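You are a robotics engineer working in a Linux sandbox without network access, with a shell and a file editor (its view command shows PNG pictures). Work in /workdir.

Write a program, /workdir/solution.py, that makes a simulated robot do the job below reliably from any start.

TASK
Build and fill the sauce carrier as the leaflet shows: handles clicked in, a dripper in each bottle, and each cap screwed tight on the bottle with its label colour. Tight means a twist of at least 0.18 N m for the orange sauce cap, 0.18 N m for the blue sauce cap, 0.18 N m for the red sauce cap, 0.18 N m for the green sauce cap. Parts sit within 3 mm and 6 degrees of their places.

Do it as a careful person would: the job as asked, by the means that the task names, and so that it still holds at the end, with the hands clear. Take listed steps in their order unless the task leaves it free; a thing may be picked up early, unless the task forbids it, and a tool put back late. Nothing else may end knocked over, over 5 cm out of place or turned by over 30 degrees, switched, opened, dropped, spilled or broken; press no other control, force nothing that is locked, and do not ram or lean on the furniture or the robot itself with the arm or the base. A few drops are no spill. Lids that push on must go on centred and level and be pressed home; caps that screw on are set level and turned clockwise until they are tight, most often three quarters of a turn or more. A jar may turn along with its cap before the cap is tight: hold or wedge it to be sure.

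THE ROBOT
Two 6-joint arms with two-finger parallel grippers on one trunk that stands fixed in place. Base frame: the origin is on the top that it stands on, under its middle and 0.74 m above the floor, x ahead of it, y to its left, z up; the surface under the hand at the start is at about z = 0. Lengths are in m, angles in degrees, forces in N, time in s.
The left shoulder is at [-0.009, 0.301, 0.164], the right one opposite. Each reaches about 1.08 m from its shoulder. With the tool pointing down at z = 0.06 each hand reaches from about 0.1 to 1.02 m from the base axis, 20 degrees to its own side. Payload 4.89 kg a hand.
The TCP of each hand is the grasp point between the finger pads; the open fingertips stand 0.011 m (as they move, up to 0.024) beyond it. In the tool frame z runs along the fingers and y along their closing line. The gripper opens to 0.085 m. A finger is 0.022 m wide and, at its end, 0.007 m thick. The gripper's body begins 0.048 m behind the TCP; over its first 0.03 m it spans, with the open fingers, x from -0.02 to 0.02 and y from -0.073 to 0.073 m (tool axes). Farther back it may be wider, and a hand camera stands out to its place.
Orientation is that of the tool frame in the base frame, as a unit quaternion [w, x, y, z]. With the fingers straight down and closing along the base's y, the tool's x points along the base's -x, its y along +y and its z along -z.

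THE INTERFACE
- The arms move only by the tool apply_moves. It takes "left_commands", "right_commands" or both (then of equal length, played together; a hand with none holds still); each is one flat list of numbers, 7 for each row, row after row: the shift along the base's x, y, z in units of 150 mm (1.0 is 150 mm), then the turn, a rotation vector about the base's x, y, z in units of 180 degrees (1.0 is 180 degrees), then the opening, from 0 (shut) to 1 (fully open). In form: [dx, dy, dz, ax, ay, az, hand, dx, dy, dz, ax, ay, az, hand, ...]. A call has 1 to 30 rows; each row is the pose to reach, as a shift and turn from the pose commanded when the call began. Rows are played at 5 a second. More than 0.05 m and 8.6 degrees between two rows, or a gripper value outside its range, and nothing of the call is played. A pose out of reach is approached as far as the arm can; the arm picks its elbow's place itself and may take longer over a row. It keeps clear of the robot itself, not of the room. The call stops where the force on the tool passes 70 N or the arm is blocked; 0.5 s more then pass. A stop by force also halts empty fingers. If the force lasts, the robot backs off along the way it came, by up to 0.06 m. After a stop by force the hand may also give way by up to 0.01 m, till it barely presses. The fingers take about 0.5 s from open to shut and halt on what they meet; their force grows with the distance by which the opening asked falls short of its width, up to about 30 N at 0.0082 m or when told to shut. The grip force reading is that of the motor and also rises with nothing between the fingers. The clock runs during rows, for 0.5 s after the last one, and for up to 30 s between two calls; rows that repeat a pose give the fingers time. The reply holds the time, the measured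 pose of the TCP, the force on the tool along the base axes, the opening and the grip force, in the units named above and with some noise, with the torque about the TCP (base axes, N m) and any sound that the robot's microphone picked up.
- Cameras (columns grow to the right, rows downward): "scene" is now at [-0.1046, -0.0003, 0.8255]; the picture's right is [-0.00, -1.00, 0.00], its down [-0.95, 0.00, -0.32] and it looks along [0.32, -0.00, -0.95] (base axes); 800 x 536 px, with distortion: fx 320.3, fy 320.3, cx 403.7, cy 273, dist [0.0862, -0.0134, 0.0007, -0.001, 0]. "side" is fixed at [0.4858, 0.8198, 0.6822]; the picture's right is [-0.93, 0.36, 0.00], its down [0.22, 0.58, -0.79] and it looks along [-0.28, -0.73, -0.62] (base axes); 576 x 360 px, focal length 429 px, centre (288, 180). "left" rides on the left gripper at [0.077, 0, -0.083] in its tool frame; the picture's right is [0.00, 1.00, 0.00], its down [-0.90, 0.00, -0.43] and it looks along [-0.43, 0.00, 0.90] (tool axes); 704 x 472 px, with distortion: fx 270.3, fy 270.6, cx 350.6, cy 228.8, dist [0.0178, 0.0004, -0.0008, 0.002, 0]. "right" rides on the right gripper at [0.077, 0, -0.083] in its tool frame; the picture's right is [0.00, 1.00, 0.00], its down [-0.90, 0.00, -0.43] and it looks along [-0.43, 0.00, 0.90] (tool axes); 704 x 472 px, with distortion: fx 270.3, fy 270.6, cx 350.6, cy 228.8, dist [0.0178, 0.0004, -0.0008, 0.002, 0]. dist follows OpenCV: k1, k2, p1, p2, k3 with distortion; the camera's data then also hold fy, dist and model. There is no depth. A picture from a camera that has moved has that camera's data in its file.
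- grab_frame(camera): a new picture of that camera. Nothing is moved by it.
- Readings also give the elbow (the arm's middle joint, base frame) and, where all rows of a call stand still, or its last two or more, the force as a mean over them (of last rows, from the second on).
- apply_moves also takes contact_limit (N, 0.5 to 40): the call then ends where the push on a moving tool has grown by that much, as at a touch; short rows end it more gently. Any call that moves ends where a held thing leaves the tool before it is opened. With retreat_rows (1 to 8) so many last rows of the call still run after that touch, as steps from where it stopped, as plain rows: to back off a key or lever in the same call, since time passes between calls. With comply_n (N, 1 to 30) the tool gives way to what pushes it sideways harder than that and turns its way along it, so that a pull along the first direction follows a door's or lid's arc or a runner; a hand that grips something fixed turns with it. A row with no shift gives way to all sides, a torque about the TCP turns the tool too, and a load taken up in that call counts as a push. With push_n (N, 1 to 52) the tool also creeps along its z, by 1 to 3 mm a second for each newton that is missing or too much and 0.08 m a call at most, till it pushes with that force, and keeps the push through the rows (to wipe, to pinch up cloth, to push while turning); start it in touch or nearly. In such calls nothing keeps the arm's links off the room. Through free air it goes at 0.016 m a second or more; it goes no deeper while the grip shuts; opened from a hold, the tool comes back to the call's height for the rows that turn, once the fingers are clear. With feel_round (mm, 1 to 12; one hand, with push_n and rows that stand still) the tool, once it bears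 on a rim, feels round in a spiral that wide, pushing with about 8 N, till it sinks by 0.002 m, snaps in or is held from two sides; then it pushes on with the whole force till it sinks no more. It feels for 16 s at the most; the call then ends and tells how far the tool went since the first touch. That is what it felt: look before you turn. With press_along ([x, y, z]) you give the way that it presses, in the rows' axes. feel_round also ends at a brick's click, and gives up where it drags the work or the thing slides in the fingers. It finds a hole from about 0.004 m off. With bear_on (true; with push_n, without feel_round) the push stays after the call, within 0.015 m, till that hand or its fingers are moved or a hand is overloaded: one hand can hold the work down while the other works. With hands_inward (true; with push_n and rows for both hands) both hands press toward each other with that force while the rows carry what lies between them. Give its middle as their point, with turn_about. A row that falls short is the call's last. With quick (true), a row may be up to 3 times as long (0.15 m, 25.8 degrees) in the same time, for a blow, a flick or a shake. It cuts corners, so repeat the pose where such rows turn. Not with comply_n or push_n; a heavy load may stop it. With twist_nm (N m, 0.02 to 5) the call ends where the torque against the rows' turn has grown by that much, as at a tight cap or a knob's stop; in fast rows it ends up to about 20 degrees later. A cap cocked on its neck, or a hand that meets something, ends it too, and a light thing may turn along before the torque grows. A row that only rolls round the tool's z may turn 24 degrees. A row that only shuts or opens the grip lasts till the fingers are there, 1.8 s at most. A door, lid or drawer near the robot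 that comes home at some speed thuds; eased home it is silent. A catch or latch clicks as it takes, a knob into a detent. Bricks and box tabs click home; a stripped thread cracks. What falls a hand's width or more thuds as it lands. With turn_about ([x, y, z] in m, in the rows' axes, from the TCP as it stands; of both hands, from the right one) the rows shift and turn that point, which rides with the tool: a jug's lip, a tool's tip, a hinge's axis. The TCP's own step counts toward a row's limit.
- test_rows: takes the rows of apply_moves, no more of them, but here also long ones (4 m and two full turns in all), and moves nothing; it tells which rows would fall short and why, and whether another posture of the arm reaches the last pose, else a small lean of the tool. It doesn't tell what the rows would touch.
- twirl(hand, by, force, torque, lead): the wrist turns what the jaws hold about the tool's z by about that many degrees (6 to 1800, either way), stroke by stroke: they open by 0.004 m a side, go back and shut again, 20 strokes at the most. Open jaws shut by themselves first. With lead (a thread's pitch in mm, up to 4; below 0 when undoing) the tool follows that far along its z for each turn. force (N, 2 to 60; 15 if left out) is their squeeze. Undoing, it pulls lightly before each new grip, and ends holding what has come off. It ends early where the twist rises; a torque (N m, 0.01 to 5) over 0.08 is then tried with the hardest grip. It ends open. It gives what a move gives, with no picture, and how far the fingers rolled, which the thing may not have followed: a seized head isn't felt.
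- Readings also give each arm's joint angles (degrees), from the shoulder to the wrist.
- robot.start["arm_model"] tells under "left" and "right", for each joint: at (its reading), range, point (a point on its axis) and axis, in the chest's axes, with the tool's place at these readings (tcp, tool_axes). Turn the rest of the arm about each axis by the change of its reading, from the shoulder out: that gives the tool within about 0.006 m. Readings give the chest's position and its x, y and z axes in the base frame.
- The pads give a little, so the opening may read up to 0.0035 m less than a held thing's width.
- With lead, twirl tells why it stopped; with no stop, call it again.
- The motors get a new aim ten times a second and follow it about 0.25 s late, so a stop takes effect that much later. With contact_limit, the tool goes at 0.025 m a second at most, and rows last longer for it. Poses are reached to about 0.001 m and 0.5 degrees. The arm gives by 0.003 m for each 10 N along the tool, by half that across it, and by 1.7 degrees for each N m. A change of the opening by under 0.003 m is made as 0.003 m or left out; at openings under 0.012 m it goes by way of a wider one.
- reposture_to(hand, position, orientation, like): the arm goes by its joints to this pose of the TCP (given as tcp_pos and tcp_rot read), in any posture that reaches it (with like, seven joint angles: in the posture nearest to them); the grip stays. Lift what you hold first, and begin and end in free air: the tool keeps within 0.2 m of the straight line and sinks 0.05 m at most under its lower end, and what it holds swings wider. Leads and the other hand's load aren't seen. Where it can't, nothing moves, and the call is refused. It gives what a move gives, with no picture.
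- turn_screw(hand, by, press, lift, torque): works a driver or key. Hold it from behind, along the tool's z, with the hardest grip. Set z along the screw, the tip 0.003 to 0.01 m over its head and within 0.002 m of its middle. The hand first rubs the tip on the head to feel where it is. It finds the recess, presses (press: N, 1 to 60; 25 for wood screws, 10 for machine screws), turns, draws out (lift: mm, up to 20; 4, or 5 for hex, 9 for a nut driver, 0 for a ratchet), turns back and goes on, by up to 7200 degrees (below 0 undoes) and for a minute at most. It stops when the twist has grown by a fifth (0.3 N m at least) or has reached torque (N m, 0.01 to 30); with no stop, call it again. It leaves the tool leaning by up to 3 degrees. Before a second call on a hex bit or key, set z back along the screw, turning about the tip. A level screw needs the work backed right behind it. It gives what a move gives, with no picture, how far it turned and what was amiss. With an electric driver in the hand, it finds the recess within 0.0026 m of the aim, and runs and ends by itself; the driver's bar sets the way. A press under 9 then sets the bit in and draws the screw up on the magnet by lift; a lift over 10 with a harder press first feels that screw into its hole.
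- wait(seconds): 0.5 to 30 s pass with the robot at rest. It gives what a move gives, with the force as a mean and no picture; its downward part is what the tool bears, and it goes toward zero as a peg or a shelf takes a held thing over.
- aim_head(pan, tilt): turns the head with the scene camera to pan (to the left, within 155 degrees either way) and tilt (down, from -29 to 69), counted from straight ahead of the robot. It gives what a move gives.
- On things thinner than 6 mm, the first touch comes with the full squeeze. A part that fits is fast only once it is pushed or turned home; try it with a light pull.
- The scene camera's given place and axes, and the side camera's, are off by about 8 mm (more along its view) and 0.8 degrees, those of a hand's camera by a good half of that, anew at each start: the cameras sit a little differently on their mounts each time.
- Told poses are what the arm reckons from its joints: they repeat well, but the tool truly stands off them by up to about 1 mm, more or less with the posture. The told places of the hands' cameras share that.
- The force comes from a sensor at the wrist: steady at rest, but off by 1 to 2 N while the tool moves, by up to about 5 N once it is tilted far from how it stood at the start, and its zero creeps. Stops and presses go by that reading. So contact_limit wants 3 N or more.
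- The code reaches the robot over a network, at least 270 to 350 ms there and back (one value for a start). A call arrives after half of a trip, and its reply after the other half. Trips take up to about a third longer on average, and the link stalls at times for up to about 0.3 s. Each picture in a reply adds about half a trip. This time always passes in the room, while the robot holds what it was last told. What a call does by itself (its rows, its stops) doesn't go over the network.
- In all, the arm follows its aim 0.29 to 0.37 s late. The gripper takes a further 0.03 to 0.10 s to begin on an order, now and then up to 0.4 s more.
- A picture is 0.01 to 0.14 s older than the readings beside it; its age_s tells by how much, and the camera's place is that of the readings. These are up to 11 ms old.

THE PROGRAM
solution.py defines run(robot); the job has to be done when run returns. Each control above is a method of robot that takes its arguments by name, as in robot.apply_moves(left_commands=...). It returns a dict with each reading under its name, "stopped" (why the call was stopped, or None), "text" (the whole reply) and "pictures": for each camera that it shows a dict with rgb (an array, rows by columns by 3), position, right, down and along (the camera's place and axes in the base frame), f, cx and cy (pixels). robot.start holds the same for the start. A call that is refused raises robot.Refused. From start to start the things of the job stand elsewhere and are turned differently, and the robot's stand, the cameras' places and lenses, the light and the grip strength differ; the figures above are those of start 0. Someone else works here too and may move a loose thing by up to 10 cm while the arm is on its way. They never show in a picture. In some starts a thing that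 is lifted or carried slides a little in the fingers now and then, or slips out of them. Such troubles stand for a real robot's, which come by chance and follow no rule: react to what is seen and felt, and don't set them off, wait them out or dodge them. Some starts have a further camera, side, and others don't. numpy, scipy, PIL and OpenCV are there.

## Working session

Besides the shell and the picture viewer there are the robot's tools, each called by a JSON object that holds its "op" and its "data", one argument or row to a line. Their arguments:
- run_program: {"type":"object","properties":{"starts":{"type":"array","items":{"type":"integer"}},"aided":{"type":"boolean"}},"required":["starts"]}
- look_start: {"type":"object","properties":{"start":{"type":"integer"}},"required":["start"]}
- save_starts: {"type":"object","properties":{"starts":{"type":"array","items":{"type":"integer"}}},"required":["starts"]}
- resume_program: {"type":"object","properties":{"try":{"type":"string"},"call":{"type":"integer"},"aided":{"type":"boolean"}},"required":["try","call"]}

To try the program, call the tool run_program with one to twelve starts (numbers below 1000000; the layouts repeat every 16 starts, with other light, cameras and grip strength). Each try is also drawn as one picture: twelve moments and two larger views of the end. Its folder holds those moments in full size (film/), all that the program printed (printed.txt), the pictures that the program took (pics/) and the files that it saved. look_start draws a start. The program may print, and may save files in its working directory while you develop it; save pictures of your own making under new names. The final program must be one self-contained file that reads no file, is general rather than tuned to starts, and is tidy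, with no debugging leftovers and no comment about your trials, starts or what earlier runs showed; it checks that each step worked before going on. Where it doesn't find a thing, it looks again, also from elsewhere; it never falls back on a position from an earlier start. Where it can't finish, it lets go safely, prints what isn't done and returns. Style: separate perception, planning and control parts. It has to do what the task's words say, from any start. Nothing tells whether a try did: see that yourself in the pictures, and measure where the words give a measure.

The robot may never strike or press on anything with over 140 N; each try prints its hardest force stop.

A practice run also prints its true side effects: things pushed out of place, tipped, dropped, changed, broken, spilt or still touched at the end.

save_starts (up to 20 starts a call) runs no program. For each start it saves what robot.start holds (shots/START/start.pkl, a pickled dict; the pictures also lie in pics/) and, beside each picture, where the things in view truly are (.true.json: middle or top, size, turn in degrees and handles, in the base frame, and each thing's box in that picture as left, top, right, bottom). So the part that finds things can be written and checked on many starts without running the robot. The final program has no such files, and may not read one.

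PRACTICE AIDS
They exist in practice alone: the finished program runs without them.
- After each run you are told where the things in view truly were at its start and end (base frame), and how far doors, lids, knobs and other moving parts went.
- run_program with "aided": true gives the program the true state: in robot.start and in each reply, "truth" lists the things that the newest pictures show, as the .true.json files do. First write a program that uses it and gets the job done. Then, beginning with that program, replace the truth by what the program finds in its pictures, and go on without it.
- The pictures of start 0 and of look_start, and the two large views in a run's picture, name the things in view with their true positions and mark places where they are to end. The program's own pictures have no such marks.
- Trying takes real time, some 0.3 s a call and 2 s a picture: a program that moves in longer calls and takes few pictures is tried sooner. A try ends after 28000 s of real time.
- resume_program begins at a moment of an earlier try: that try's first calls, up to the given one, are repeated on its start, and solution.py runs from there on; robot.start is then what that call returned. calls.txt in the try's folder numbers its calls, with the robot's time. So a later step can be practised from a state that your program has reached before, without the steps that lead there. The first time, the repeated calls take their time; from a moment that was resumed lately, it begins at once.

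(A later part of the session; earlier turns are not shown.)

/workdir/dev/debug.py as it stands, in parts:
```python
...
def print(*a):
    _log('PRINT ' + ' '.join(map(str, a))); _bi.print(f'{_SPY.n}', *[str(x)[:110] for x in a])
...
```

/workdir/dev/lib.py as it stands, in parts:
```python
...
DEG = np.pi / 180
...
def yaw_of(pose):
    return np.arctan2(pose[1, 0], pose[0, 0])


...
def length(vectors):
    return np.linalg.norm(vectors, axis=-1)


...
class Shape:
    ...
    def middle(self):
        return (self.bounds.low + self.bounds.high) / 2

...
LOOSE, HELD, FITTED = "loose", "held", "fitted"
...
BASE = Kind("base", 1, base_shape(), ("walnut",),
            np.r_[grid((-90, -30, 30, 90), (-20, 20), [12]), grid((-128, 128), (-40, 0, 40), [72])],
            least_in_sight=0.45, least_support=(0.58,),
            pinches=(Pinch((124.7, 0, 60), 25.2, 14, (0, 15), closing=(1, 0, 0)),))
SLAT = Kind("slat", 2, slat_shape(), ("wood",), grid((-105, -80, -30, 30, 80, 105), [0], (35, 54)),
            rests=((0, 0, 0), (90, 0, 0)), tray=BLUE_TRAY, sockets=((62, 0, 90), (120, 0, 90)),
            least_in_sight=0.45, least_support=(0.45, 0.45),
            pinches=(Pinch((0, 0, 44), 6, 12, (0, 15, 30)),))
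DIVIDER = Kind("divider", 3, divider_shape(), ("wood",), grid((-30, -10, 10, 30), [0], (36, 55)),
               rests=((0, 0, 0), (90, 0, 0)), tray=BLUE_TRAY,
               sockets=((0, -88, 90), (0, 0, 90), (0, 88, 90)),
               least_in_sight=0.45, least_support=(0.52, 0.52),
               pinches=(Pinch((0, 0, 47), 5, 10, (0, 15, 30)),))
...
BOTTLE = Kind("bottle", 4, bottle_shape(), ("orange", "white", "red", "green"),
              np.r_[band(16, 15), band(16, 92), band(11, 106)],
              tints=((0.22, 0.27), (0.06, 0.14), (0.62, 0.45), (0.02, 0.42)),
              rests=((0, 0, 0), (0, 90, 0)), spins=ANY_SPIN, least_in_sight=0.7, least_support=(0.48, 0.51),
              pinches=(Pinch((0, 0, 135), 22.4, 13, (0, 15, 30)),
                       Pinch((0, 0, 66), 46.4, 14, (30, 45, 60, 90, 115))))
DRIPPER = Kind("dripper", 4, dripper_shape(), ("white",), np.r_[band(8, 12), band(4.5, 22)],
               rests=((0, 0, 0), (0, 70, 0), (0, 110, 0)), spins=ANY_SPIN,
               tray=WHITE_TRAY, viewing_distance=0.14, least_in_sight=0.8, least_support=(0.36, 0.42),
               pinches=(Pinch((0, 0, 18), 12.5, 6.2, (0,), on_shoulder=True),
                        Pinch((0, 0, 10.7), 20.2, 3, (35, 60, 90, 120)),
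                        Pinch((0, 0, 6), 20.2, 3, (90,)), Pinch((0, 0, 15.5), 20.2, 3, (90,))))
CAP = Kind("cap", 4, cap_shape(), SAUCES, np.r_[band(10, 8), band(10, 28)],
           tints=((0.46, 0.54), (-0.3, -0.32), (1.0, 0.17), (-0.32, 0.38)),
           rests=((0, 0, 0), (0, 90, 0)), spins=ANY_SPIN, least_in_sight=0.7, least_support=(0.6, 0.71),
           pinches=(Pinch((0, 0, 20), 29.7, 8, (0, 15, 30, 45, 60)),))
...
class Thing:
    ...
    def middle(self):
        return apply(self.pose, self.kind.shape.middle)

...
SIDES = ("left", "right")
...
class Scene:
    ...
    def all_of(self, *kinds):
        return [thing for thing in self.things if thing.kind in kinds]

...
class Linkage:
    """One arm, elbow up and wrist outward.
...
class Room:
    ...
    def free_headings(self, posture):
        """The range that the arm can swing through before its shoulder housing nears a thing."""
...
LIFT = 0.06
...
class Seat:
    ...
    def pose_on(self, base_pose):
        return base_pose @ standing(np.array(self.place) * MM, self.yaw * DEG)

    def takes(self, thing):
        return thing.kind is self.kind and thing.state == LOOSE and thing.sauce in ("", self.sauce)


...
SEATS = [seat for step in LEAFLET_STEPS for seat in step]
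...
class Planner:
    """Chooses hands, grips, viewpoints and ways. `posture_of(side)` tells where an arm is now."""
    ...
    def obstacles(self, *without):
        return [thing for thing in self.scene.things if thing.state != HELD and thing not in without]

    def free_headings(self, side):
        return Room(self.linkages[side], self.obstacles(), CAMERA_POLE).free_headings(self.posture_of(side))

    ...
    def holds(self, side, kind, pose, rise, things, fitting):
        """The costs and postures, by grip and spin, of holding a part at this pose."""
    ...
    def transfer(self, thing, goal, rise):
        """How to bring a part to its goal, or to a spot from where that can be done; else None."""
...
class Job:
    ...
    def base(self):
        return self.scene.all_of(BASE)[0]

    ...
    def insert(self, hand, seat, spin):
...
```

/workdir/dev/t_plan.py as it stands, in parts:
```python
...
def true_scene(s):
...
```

```bash
cd /workdir; cat dev/debug.py dev/t_plan.py dev/build.sh dev/lg.sh dev/resume.sh dev/sub.py dev/par.sh
```

```text
# ---- development only: logging wrapper ----
import pickle as _pk, time as _tm, traceback as _tb, builtins as _bi, copy as _cp
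np.set_printoptions(precision=2, suppress=True, linewidth=220)
_U = np.r_[[MM] * 3, [DEG] * 3]
class _Spy:
    def __init__(s, robot):
        s.r, s.start, s.Refused, s.n, s.t, s.frame = robot, robot.start, robot.Refused, 0, 0, None
        s.truth = robot.start.get('truth'); s.npic = 0
    def apply_moves(s, **k):
        rep = s.r.apply_moves(**k); s.n += 1; s.t = rep['time_s']
        a = 'left' if 'left_commands' in k else 'right'
        extra = {q: (v[:110].replace('the force on the tool changed by as much as was asked; the commanded pose now', 'touch') if isinstance(v, str) else v) for q, v in rep.items() if v and not q.startswith(('left_', 'right_', 'chest', 'head', 'text', 'time', 'pict', 'truth')) and 'joints allow' not in q}
        _log(f"  mv {a[0]} n{len(k[a + '_commands']) // 7} { {q: v for q, v in k.items() if 'commands' not in q} or ''} p{(np.array(rep[a + '_tcp_pos']) * 1000).round(1)} w{rep[a + '_width'] * 1000:.1f} F{np.array(rep[a + '_force'])} T{np.array(rep[a + '_ft_torque'])} {extra or ''}")
        return rep
    def wait(s, **k):
        rep = s.r.wait(**k); s.n += 1; s.t = rep['time_s']; return rep
    def test_rows(s, **k):
        s.n += 1; return s.r.test_rows(**k)
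    def grab_frame(s, **k):
        rep = s.r.grab_frame(**k); s.n += 1; s.frame = rep['pictures'][k['camera']]; s.truth = rep.get('truth'); return rep
def _log(text):
    _LOG.write(f"{_SPY.n} {_SPY.t:.0f} {text}\n"); _LOG.flush()
def print(*a):
    _log('PRINT ' + ' '.join(map(str, a))); _bi.print(f'{_SPY.n}', *[str(x)[:110] for x in a])
def _true_gap(t):
    word = {'base': 'base', 'slat': 'slat', 'cap': ' cap'}.get(t.kind.name, t.kind.name)
    c = [x for x in _SPY.truth or [] if word in x['name']]
    if not c: return ''
    x = min(c, key=lambda x: length(np.array(x['centre']) - t.middle))
    return f" true-est{((np.array(x['centre']) - t.middle) * 1000).round(1)} yaw{x['yaw']} tilt{x.get('tilt', 0)}"
def _show(x):
    if isinstance(x, Thing): return f"<{x.sauce} {x.kind.name} {(x.pose[:3, 3] * 1000).round(1)} y{yaw_of(x.pose) / DEG:.1f} up{x.pose[2, 2]:.2f} {x.state}{'?' * int(x.doubted)}>"
    if isinstance(x, Hand): return x.side
    if isinstance(x, Seat): return f'{x}{x.place}'
    if isinstance(x, Kind): return x.name
    if isinstance(x, Transfer): return f"T({x.side} w{x.pinch.width} lean{np.arccos(np.clip(-x.grip[2, 2], -1, 1)) / DEG:.0f} c{x.cost:.2f})"
    if isinstance(x, np.ndarray) and x.shape == (4, 4): return str((x[:3, 3] * 1000).round(1))
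    if isinstance(x, (list, tuple)): return '[' + ','.join(_show(y) for y in x[:4]) + ']'
    if isinstance(x, float): return f'{x:.4f}'
    return str(x).replace('\n', '')[:60]
def _trace(cls, *names):
    for name in names:
        def make(f, name):
            def g(self, *a, **k):
                _log(f"{name} {' '.join(map(_show, a))}"); t0 = _tm.process_time(); r = f(self, *a, **k)
                if cls not in (Job, Bench) or name == 'lower_load': _log(f"  {name} -> {_show(r)} cpu{_tm.process_time() - t0:.1f}")
                return r
            return g
        f = cls.__dict__[name]
        setattr(cls, name, make((lambda f: lambda self, *a, **k: f.__func__(*a, **k))(f) if isinstance(f, staticmethod) else f, name))
def _state(job):
    job = _JOB[0]
    T = job.scene.things
    return dict(things=[{**t.__dict__, 'kind': t.kind.name, 'carrier': T.index(t.carrier) if t.carrier in T else None} for t in T],
                parts_in={SEATS.index(s): T.index(p) for s, p in job.parts_in.items() if p in T}, finished=[SEATS.index(s) for s in job.finished],
                hands={a: dict(pose=h.pose, width=h.width, mount=h.mount, opening=h.opening, load=T.index(h.load) if h.load else None, load_pose=h.load_pose, load_width=h.load_width, shoulder=h.linkage.shoulder) for a, h in job.hands.items()})
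_JOB = []
_init = Job.__init__
def _ini(self, robot): _JOB.append(self); _init(self, robot)
Job.__init__ = _ini
_view_from = Bench.view_from
def _view(self, hand):
    v = _view_from(self, hand)
    with open('looks.pkl', 'ab') as f: _pk.dump(dict(n=_SPY.n, side=hand.side, frame={k: x for k, x in _SPY.frame.items() if k != 'rgb'}, truth=_SPY.truth, **_state(self)), f)
    return v
Bench.view_from = _view
_update = Scene.update
def _upd(self, view, *a, **k):
    old = {t: (t.doubted, t.pose) for t in self.things}; t0 = _tm.process_time(); _update(self, view, *a, **k)
    _log(f"  update cpu{_tm.process_time() - t0:.1f} " + ' '.join(['+' + _show(t) + f's{t.support:.2f}' + _true_gap(t) for t in self.things if t not in old] + ['-' + _show(t) for t in old if t not in self.things] + ['~' + _show(t) + _true_gap(t) for t in self.things if t in old and old[t][0] != t.doubted]))
Scene.update = _upd
_check = Scene.measure
def _chk(self, view, thing):
    p = thing.pose; t0 = _tm.process_time(); r = _check(self, view, thing)
    _log(f"  closeup {r} {_show(thing)} moved{(difference(thing.pose, p) / _U)[[0, 1, 5]]} sup{EdgeMatch(view.past(self.besides(thing)), thing.kind.shape, thing.pose, 1.2).support:.2f}{_true_gap(thing)} cpu{_tm.process_time() - t0:.1f}")
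    return r
Scene.measure = _chk
_pih = pose_in_hand
def pose_in_hand(view, kind, tool, expected):
    r = _pih(view, kind, tool, expected)
    _log(f"  inhand {kind.name} {difference(r, expected) / _U} sup{EdgeMatch(view, kind.shape, tool @ r, 1.2).mean_support:.2f}{_true_gap(Thing(kind, tool @ r))}")
    return r
_trace(Bench, 'find', 'go_to_see', 'stand_before', 'pick_up', 'lower_load', 'set_down', 'recover', 'stand_clear')
_trace(Job, 'insert', 'screw_on', 'click_in', 'bring_base_within_reach', 'centre')
_trace(Planner, 'transfer', 'base_shift', 'can_finish_on')
_trace(Room, 'route')
_RESUME = None
def _restore(spy):
    st = _RESUME; spy.n = st['n']
    spy.start = {**spy.wait(seconds=0.5), 'arm_model': {a: {'point': [h['shoulder']]} for a, h in st['hands'].items()}, 'chest position': [0, 0, 0]}
    job = Job(spy); KN = {k.name: k for k in KINDS + (LEAFLET,)}
    T = job.scene.things = [Thing(**{**t, 'kind': KN[t['kind']]}) for t in st['things']]
    for t in T: t.carrier = None if t.carrier is None else T[t.carrier]
    job.parts_in = {SEATS[s]: T[p] for s, p in st['parts_in'].items()}; job.finished = {SEATS[s] for s in st['finished']}
    for a, h in st['hands'].items():
        H = job.hands[a]; H.mount, H.opening, H.load_pose, H.load_width = h['mount'], h['opening'], h['load_pose'], h['load_width']
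        H.load = None if h['load'] is None else T[h['load']]
    job.bench.get_ready = lambda: None
    if job.parts_in: job.bring_base_within_reach = lambda: None
    return job
def _resume(spy): _restore(spy).run()
def run(robot):
    global _LOG, _SPY
    _LOG = open('log.txt', 'w'); _SPY = _Spy(robot); t0 = _tm.time()
    try:
        if _RESUME: _resume(_SPY)
        else: Job(_SPY).run()
    except Exception:
        _log(_tb.format_exc()); _bi.print(_tb.format_exc()[-500:])
    _bi.print(f'calls {_SPY.n} sim {_SPY.t:.0f} cpu {_tm.process_time():.0f}')
from util import *
Y0=[0,.15,.6,.15,0,.15,.55,.15,.25,.55,.5,.15,.35,.15,.15,.25]
def true_scene(s):
    S=Scene(); x0=0 if s in (0,2,4,10) else .05; y0=Y0[s]
    truth=json.load(open(f'/workdir/shots/{s}/pics/000_scene.true.json'))
    truth=truth if isinstance(truth,list) else truth['things']
    S.things=true_things(truth)+[Thing(LEAFLET,shift([.455+x0,y0,0])),Thing(BLUE_TRAY,shift([.285+x0,y0+.3,0])),Thing(WHITE_TRAY,shift([.285+x0,y0-.285,0]))]
    for t in S.things:
        if getattr(t,'tilt',0)>5:
            yaw={0:134,2:-101,4:18}[s]*DEG
            t.pose=standing(np.r_[t.middle[:2],S.floor_at(t.middle[None])],yaw)@t.kind.resting_poses[1]
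    bc={0:(.191,-.316,.004),2:(.18,.215,.004),3:(.225,-.17,.004),8:(.112,.017,0),9:(.217,.228,.004),14:(.141,-.137,0)}.get(s,(.14,y0-.33 if y0<.4 else 0.02,0))
    S.things.append(Thing(CAP,shift(bc),sauce='blue'))
    return S
if __name__=='__main__':
  for s in map(int,sys.argv[1:]):
    S=true_scene(s); L={'left':Linkage([.06,.42,.164]),'right':Linkage([.06,-.42,.164])}
    Q={k:np.array([0,.36,.42,0,0,0.]) for k in L}; P=Planner(S,L,Q.get); base=S.all_of(BASE)[0]; t00=time.time()
    ok=P.can_finish_on(base.pose); print('start',s,'can finish',ok,round(time.time()-t00,1),end=' ')
    if not ok:
        tr=P.base_shift(base); print(tr and (tr.side,difference(tr.goal,base.pose)/U),round(time.time()-t00,1),end='')
        if tr: base.pose=tr.goal
    print(); out=[]
    def go(side,pose,w,load=np.zeros((0,3))):
        Q[OTHER[side]]=P.parking(OTHER[side]); q=L[side].postures(pose[None])[0]
        r=P.room(side).route(Q[side],q,w,load); Q[side]=q; return 'X' if r is None else len(r)
    for step in LEAFLET_STEPS:
        todo=list(step)
        while todo:
            t0=time.time()
            for seat,t in ((seat,t) for seat in todo for t in S.things if seat.takes(t)):
                goal=seat.pose_on(base.pose); tr=P.transfer(t,goal,seat.depth*MM+HOVER)
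                if tr: break
            else: out.append(f'!!NO PLAN {[str(x) for x in todo]}'); break
            a=go(tr.side,backed_off(t.pose@tr.grip,STAND_OFF),tr.pinch.width*MM+FINGER_PLAY); Q[tr.side]=L[tr.side].postures(raised(t.pose@tr.grip,LIFT)[None])[0]
            t.state=HELD; direct=tr.goal is goal
            b=go(tr.side,raised(tr.goal@tr.spin@tr.grip,seat.depth*MM+HOVER if direct else LIFT),tr.pinch.width*MM,apply(inverse(tr.grip),t.kind.shape.corners[::max(1,len(t.kind.shape.corners)//50)]))
            t.pose=tr.goal@tr.spin; t.state=FITTED if direct else LOOSE; Q[tr.side]=L[tr.side].postures(backed_off(t.pose@tr.grip,STAND_OFF)[None])[0]
            if direct: todo.remove(seat)
            lean=np.arccos(np.clip(-tr.grip[2,2],-1,1))/DEG
            out.append(f"{seat.sauce[:1]}{seat.kind.name[:2]}:{tr.side[0].upper()}{'' if lean<1 else round(lean)}{'' if direct else '>RELAY'+str(tr.goal[:2,3])}({a}{b})")
    print('  ',' '.join(out),round(time.time()-t00))
#!/bin/bash
# build.sh        -> dev/lib.py only;  build.sh debug [extra.py] -> solution.py with logging;  build.sh final -> clean solution.py
cd /workdir; cat src/[a-z]_*.py > dev/lib.py
if [ "$1" = debug ]; then cat dev/lib.py dev/debug.py $2 > solution.py; fi
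if [ "$1" = final ]; then cp dev/lib.py solution.py; fi
python -c "import ast;ast.parse(open('/workdir/dev/lib.py').read())"
#!/bin/bash
# lg.sh RUN_start N  [pattern]: compact log
sed -e "s/{\"\(left\|right\) joints allow a turn about the tool's z of\": \[[^]]*\]}//; s/\"\(left\|right\) joints allow a turn about the tool's z of\": \[[^]]*\]//" /workdir/runs/$1/log.txt | cut -c1-${W:-230}
#!/bin/bash
# resume.sh RUN_startS N [extra.py]: build solution.py that restores the state stored at look N
cd /workdir; python - "$1" "$2" <<'P'
import pickle,sys
f=open(f'/workdir/runs/{sys.argv[1]}/looks.pkl','rb')
while True:
    l=pickle.load(f)
    if l['n']==int(sys.argv[2]): break
l.pop('truth'); l.pop('frame')
open('/tmp/_res.py','w').write(f"_RESUME = _pk.loads({pickle.dumps(l)!r})\n")
P
cat $3 /dev/null >> /tmp/_res.py; dev/build.sh debug /tmp/_res.py
def sub(path, old, new, count=1):
    path=path if '/' in path else __import__('glob').glob(f'/workdir/src/{path}_*.py')[0]
    s=open(path).read(); assert old in s, (path, old[:70]); open(path,'w').write(s.replace(old,new,count))
def between(path, a, b, new):
    """replace from marker a up to (not including) marker b; b=None -> end"""
    path=path if '/' in path else __import__('glob').glob(f'/workdir/src/{path}_*.py')[0]
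    s=open(path).read(); i=s.index(a); j=len(s) if b is None else s.index(b,i+1); open(path,'w').write(s[:i]+new+s[j:])
#!/bin/bash
# par.sh script RUN starts... : split over two cores
cd /workdir/dev; s=$1; r=$2; shift; shift; a=(); b=(); i=0; for x in "$@"; do if (( i++ % 2 )); then b+=($x); else a+=($x); fi; done
export OMP_NUM_THREADS=1 OPENBLAS_NUM_THREADS=1
python $s $r "${a[@]}" > /tmp/o1 2>&1 & python $s $r "${b[@]}" > /tmp/o2 2>&1; wait; cat /tmp/o1 /tmp/o2
```

```bash
cd /workdir; dev/build.sh; cd dev; export OMP_NUM_THREADS=1 OPENBLAS_NUM_THREADS=1; (python t_plan.py 6 9 0 1 2 3 4 5 > /tmp/p1 2>&1 & python t_plan.py 12 15 7 8 10 11 13 14 > /tmp/p2 2>&1; wait); cat /tmp/p1 /tmp/p2
```

```text
start 6 can finish False 0.3 ('left', array([ 30.,  30.,   0.,   0.,   0., -36.])) 100.2
   sl:L(12) sl:L(12) di:L(12) di:L(12) di:L(12) obo:L(12) bbo:L(12) rbo:L(13) gbo:L(13) odr:L(22) bdr:L(12) rdr:L(12) gdr:R>RELAY[0.3  0.33](21) gdr:L(22) oca:L(12) bca:L30(12) rca:L(12) gca:L(12) ha:L(12) ha:L(22) 131
start 9 can finish False 0.4 ('left', array([  0.,  30.,   0.,   0.,   0., -12.])) 23.5
   sl:L(12) sl:L(12) di:L(12) di:L(12) di:L(12) obo:L(12) bbo:L(12) rbo:L(11) gbo:L(12) odr:L(12) bdr:L(12) rdr:L(12) gdr:R>RELAY[0.3  0.33](21) gdr:L(22) oca:L(12) bca:L(12) rca:L(12) gca:L(12) ha:L(12) ha:L(22) 49
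start 0 can finish False 0.7 ('left', array([ 15.,  15.,   0.,   0.,   0., -12.])) 21.1
   sl:L(12) sl:L(12) di:L(12) di:L(12) di:L(12) obo:R(12) bbo:R(12) rbo:R60>RELAY[ 0.1  -0.12](33) rbo:R(22) gbo:R(12) odr:R(12) bdr:R(22) rdr:R(12) gdr:R(12) oca:R(12) bca:L(22) rca:L(22) gca:L(12) ha:R(22) ha:R(12) 54
start 1 can finish True 3.6 
   sl:L(12) sl:L(12) di:L(12) di:L(12) di:L(12) obo:L(12) bbo:L(11) rbo:L(12) gbo:L(12) odr:L(12) bdr:L(12) rdr:L(12) gdr:L(22) oca:L(12) bca:L(12) rca:L(12) gca:L(12) ha:L(11) ha:L15(12) 34
start 2 can finish True 3.1 
   sl:L(22) sl:L(12) di:L(12) di:L(12) di:L(12) obo:L(12) bbo:L(12) rbo:L90>RELAY[0.15 0.15](22) rbo:L90>RELAY[0.2  0.28](22) gbo:L30(22) !!NO PLAN ['red bottle'] !!NO PLAN ['orange dripper', 'blue dripper', 'red dripper', 'green dripper'] bca:L>RELAY[0.35 0.28](21) bca:R60(32) rca:R45(22) gca:L30(12) !!NO PLAN ['orange cap'] !!NO PLAN ['handle', 'handle'] 73
start 3 can finish True 4.0 
   sl:L(12) sl:L(11) di:L(12) di:L(12) di:L(12) obo:L(12) bbo:L(12) rbo:L(12) gbo:L(12) odr:L(12) bdr:L(22) rdr:L(22) gdr:L(22) oca:L(12) bca:L(22) rca:L(12) gca:L(22) ha:L(11) ha:L15(12) 32
start 4 can finish False 0.9 ('left', array([30.,  0.,  0.,  0.,  0., 12.])) 47.4
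   sl:L(12) sl:L(12) di:L(12) di:L(12) di:L(12) obo:R(12) bbo:R(12) rbo:R60>RELAY[ 0.3  -0.12](21) rbo:R(22) gbo:R(12) odr:R(12) bdr:R(12) rdr:R(12) !!NO PLAN ['green dripper'] oca:R(12) bca:L30(22) rca:L(22) gca:L(12) ha:R(22) ha:R(22) 80
start 5 can finish True 3.7 
   sl:L(12) sl:L(12) di:L(12) di:L(12) di:L(12) obo:L(12) bbo:L(12) rbo:L(12) gbo:L(12) odr:L(12) bdr:L(12) rdr:L(12) gdr:L(12) oca:L(12) bca:L(12) rca:L(12) gca:L(12) ha:L(13) ha:L15(22) 28
start 12 can finish False 0.6 ('left', array([  0., -15.,   0.,   0.,   0.,  12.])) 12.8
   sl:L(11) sl:L(12) di:L(12) di:L(12) di:L(12) obo:L(12) bbo:L(12) rbo:L(11) gbo:L(12) odr:L(22) bdr:L(12) rdr:L(12) gdr:L(12) oca:L(12) bca:L30(12) rca:L(22) gca:L(22) ha:L(11) ha:L(22) 41
start 15 can finish False 0.5 ('left', array([ 15., -15.,   0.,   0.,   0.,  24.])) 47.6
   sl:L(12) sl:L(11) di:L(12) di:L(12) di:L(12) obo:L(11) bbo:L(12) rbo:R(22) gbo:R(11) odr:R(12) bdr:R(12) rdr:R(12) gdr:R(12) oca:R(12) bca:R(12) rca:R(12) gca:R(12) ha:L(12) !!NO PLAN ['handle'] 76
start 7 can finish True 3.8 
   sl:L(11) sl:L(12) di:L(12) di:L(12) di:L(12) obo:L(12) bbo:L(12) rbo:R(22) gbo:R(12) odr:R(12) bdr:R(12) rdr:R(12) gdr:R(12) oca:R(12) bca:R(12) rca:R(12) gca:R(12) ha:L(12) ha:L15(22) 33
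start 8 can finish True 3.6 
   sl:L(12) sl:L(12) di:L(12) di:L(12) di:L(12) obo:L(12) bbo:L(11) rbo:L(12) gbo:L(12) odr:L(12) bdr:L(12) rdr:L(12) gdr:L(22) oca:L(12) rca:L(12) gca:L(12) !!NO PLAN ['blue cap'] ha:L(11) ha:L15(12) 31
start 10 can finish True 3.0 
   sl:L(12) sl:L(12) di:L(12) di:L(12) di:L(12) obo:L(12) bbo:L(11) rbo:L(12) gbo:L(12) odr:L(12) bdr:L(12) rdr:R>RELAY[0.3  0.28](21) rdr:L(22) gdr:R>RELAY[0.25 0.28](21) gdr:L(22) oca:L(12) bca:L30(12) rca:L(12) gca:L(12) ha:L15(22) ha:L15(13) 35
start 11 can finish True 4.2 
   sl:L(12) sl:L(12) di:L(12) di:L(12) di:L(12) obo:L(12) bbo:L(12) rbo:L(12) gbo:L(12) odr:L(12) bdr:L(12) rdr:L(22) gdr:L(22) oca:L(12) bca:L(22) rca:L(12) gca:L(22) ha:L(11) ha:L15(12) 35
start 13 can finish True 3.9 
   sl:L(11) sl:L(12) di:L(12) di:L(12) di:L(12) obo:L(12) bbo:L(12) rbo:L(12) gbo:L(12) odr:L(12) bdr:L(12) rdr:L(12) gdr:L(12) oca:L(12) bca:L(12) rca:L(12) gca:L(12) ha:L(22) ha:L15(22) 34
start 14 can finish True 4.1 
   sl:L(12) sl:L(12) di:L(12) di:L(12) di:L(12) obo:L(12) bbo:L(12) rbo:L(11) gbo:L(12) odr:L(12) bdr:L(12) rdr:L(12) gdr:L(12) oca:L(12) bca:L(12) rca:L(12) gca:L(12) ha:L(21) ha:L15(12) 36
```

```bash
cd /workdir; cat dev/util.py | head -70; cd dev; cat > /tmp/t8.py <<'E'
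import sys; sys.path.insert(0,'/workdir/dev')
from t_plan import *
for s in range(16):
    S=true_scene(s)
    b=S.all_of(BASE)[0]; r=[t for t in S.all_of(BOTTLE) if t.sauce=='red'][0]
    print(s,'base',b.middle[:2].round(3),round(yaw_of(b.pose)/DEG),'dist L',length(b.middle[:2]-[.06,.42]).round(3),'red',r.middle[:2].round(3),r.upright)
E
python /tmp/t8.py
```

```text
import pickle, numpy as np, sys, time, glob
sys.path.insert(0,'/workdir/dev')
from lib import *
from rect import rect, sheet
np.set_printoptions(precision=2,suppress=True,linewidth=200)
U=np.r_[[MM]*3,[DEG]*3]
def dataset(s,tags=('survey',),run='014'):
    truth,log=pickle.load(open(f'/workdir/runs/{run}_start{s}/views.pkl','rb'))
    M={side:measure_mount([Picture(l[2]) for l in [l for l in log if l[1]==side][1:3]]) for side in ('left','right')}
    V=[View(Picture(l[2]),l[3][l[1]][0]@M[l[1]],[(hand_shape(.085),l[3][l[1]][0])]) for l in log if l[0] in tags]
    return truth,V
def rv(v,o,u,w,ur,vr,s,grid=10,gamma=1): return rect({'rgb':v.picture.rgb},o,u,w,ur,vr,s,grid,gamma,v.project)
def dimfit(obs, groups, spread=1.2):
    """obs: (view, shape, pose); groups: name -> f(points mm)-> displacement per mm"""
    A=[];ms=[]
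    for v,sh,P in obs:
        m=EdgeMatch(v,sh,P,1.6)
        J=np.stack([np.sum((v.project(apply(P,m.points+f(m.points*1000)*1e-4))-m.pixels)*m.normals,1)*10 for f in groups.values()],1)
        A.append(J); ms.append(m)
    x=np.zeros(len(groups))
    for it in range(12):
        N=np.eye(len(x))*.5; g=-x*.5
        for J,m in zip(A,ms):
            m.spread=spread*(1.6 if it<5 else 1); gap,sup=m.pull(J@x); w=m.weights*sup/(sup+.3)
            N+=J.T@(J*w[:,None]); g+=J.T@(gap*w)
        x+=np.linalg.solve(N,g)
    sd=np.sqrt(np.diag(np.linalg.inv(N)))
    print('  '.join(f'{k}:{a:+.2f}({s:.2f})' for k,a,s in zip(groups,x,sd)))
def coord(ax,val,cond=lambda p:True):
    def f(p):
        d=np.zeros_like(p); v=np.abs(p[:,ax]) if ax<2 else p[:,ax]
        d[:,ax]=(np.abs(v-val)<1e-3)*cond(p)*(np.sign(p[:,ax]) if ax<2 else 1); return d
    return f
def overlay(v,items,sc=2,crop=None,gamma=.7):
    im=cv2.resize((255*(v.picture.rgb/255)**gamma).astype(np.uint8),None,fx=sc,fy=sc,interpolation=cv2.INTER_CUBIC)
    for sh,P in items:
        m=EdgeMatch(v,sh,P,1); gap,sup=m.pull()
        for (x,y),s in zip((m.pixels+.5)*sc-.5,sup):
            c=(0,255,0) if s>.25 else (255,0,255)
            if sc>=2: cv2.circle(im,(int(round(x*16)),int(round(y*16))),12,c,-1,cv2.LINE_AA,4)
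            else: im[int(round(y)),int(round(x))]=c
    if crop: im=im[int(crop[1]*sc):int(crop[3]*sc),int(crop[0]*sc):int(crop[2]*sc)]
    return im
import json
from PIL import Image
MOUNTS=pickle.load(open('/workdir/dev/mounts.pkl','rb'))
def pic3(run,name,width=None):
    f=glob.glob(f'/workdir/runs/{run}_start3/pics/{name}_*.json')[0]; c=json.load(open(f)); c['rgb']=np.array(Image.open(f[:-4]+'png').convert('RGB'))
    side='left' if 'left' in f else 'right'
    T=shift(-np.array({'left':[1.23,-.43,-.25],'right':[.36,-.19,-.08]}[side])*MM)@told_camera_pose(c)@inverse(NOMINAL_MOUNT)
    v=View(Picture(c),T@MOUNTS[3,side],[(hand_shape(width),T)] if width is not None else []); v.tool=T; return v
def true_things(truth,caps=True):
    out=[]
    for t in truth:
        n=t['name']; k=[K for w,K in(('base',BASE),('slat',SLAT),('divider',DIVIDER),('handle',HANDLE),('bottle',BOTTLE),('dripper',DRIPPER),(' cap',CAP)) if w in n]
        if not k: continue
        k=k[0]; c=[c for w,c in(('comeback','orange'),('ranch','blue'),('pepper','red'),('green','green'),('orange','orange'),('blue','blue'),('red ','red')) if w in n]
        P=standing(t['centre'],t['yaw']*DEG)@shift(-k.shape.middle)
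        th=Thing(k,P,sauce=c[0] if c else ''); th.tilt=t.get('tilt',0); out.append(th)
    b=[t for t in out if t.kind is BOTTLE and t.sauce=='green']
    if caps and b:
        for dx,c in((-.07,'green'),(0,'orange'),(.07,'red')):
            th=Thing(CAP,shift([dx,.075,0])@b[0].pose,sauce=c); th.tilt=0; out.append(th)
    return out

def told_camera_pose(picture):
    pose = shift(picture["position"])
    pose[:3, :3] = Rotation.from_matrix(np.c_[picture["right"], picture["down"], picture["along"]]).as_matrix()
    return pose

0 base [ 0.23 -0.02] -34 dist L 0.471 red [-0.05 -0.18] False
1 base [0.34 0.14] -131 dist L 0.402 red [ 0.22 -0.16] True
2 base [0.31 0.59] -91 dist L 0.301 red [0.04 0.13] False
3 base [0.33 0.14] -84 dist L 0.389 red [ 0.09 -0.13] True
4 base [0.24 0.01] 163 dist L 0.444 red [ 0.37 -0.21] False
5 base [0.32 0.12] -20 dist L 0.398 red [ 0.1  -0.09] True
6 base [0.3  0.52] -158 dist L 0.263 red [0.24 0.1 ] True
7 base [0.31 0.16] -180 dist L 0.361 red [ 0.04 -0.1 ] True
8 base [0.35 0.25] -131 dist L 0.333 red [ 0.15 -0.14] True
9 base [0.31 0.58] 18 dist L 0.297 red [0.1  0.17] True
10 base [0.33 0.5 ] -111 dist L 0.284 red [0.08 0.1 ] True
11 base [0.33 0.15] -91 dist L 0.38 red [ 0.08 -0.14] True
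12 base [0.33 0.28] 178 dist L 0.304 red [ 0.13 -0.04] True
13 base [0.32 0.14] 163 dist L 0.38 red [ 0.12 -0.09] True
14 base [0.32 0.19] -156 dist L 0.349 red [ 0.22 -0.14] True
15 base [0.31 0.25] -24 dist L 0.298 red [ 0.06 -0.1 ] True
```

```bash
cd /workdir; ls runs/017_start9 runs/017_start9/film; grep -n "base_shift\|can_finish" runs/017_start9/log.txt | head -3; grep -c can_finish runs/017_start9/log.txt; cd dev; cat > /tmp/t8.py <<'E'
import sys; sys.path.insert(0,'/workdir/dev')
from t_plan import *
L={'left':Linkage([.06,.42,.164]),'right':Linkage([.06,-.42,.164])}
S=true_scene(8); Q={k:np.array([0,.36,.42,0,0,0.]) for k in L}; P=Planner(S,L,Q.get); base=S.all_of(BASE)[0]
cap=[t for t in S.all_of(CAP) if t.sauce=='blue'][0]
seat=[s for s in SEATS if s.kind is CAP and s.sauce=='blue'][0]
for filled in 0,1:
    if filled:
        for s_ in SEATS:
            if s_.kind in (BOTTLE,SLAT,DIVIDER,DRIPPER):
                t=[t for t in S.things if s_.takes(t)][0]; t.pose=s_.pose_on(base.pose); t.state=FITTED
    print([P.free_headings(s)/np.float64(DEG) for s in SIDES])
    for side in SIDES:
        print(side,'pick',P.holds(side,CAP,cap.pose,LIFT,P.obstacles(cap),False)[0].min(1))
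        print(side,'place',P.holds(side,CAP,seat.pose_on(base.pose),.043,P.obstacles(cap),True)[0].min(1))
    t0=time.time(); tr=P.transfer(cap,seat.pose_on(base.pose),.043); print(tr and (tr.side,tr.cost,tr.goal[:3,3]),time.time()-t0)
E
python /tmp/t8.py
```

```text
runs/017_start9:
calls.txt
film
film.png
log.txt
looks.pkl
pics
printed.txt
solution.py

runs/017_start9/film:
00_0s.png
01_25s.png
02_46s.png
03_94s.png
04_120s.png
05_144s.png
06_183s.png
07_220s.png
08_275s.png
09_344s.png
10_410s.png
11_482s.png
33:26 58 can_finish_on [309.1 582.1   0. ]
38:26 58   can_finish_on -> False cpu0.8
39:26 58 base_shift < base [309.1 582.1   0. ] y17.9 up1.00 loose>
94
[array([-168.,  168.]), array([-168.,  168.])]
left pick [inf inf inf inf inf inf inf inf inf]
left place [1.75 1.36 0.96 0.57 0.18 0.57 0.96 1.36 1.75]
right pick [inf inf inf inf inf inf inf inf inf]
right place [1.75 1.36 0.96 0.57 0.18 0.57 0.96 1.36 1.75]
None 0.22305631637573242
[array([-168.,  168.]), array([-168.,  168.])]
left pick [inf inf inf inf inf inf inf inf inf]
left place [1.82 1.42 1.01 0.59 0.2  0.59 1.01 1.42 1.82]
right pick [inf inf inf inf inf inf inf inf inf]
right place [1.82 1.42 1.01 0.59 0.2  0.59 1.01 1.42 1.82]
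None 0.22698426246643066
```

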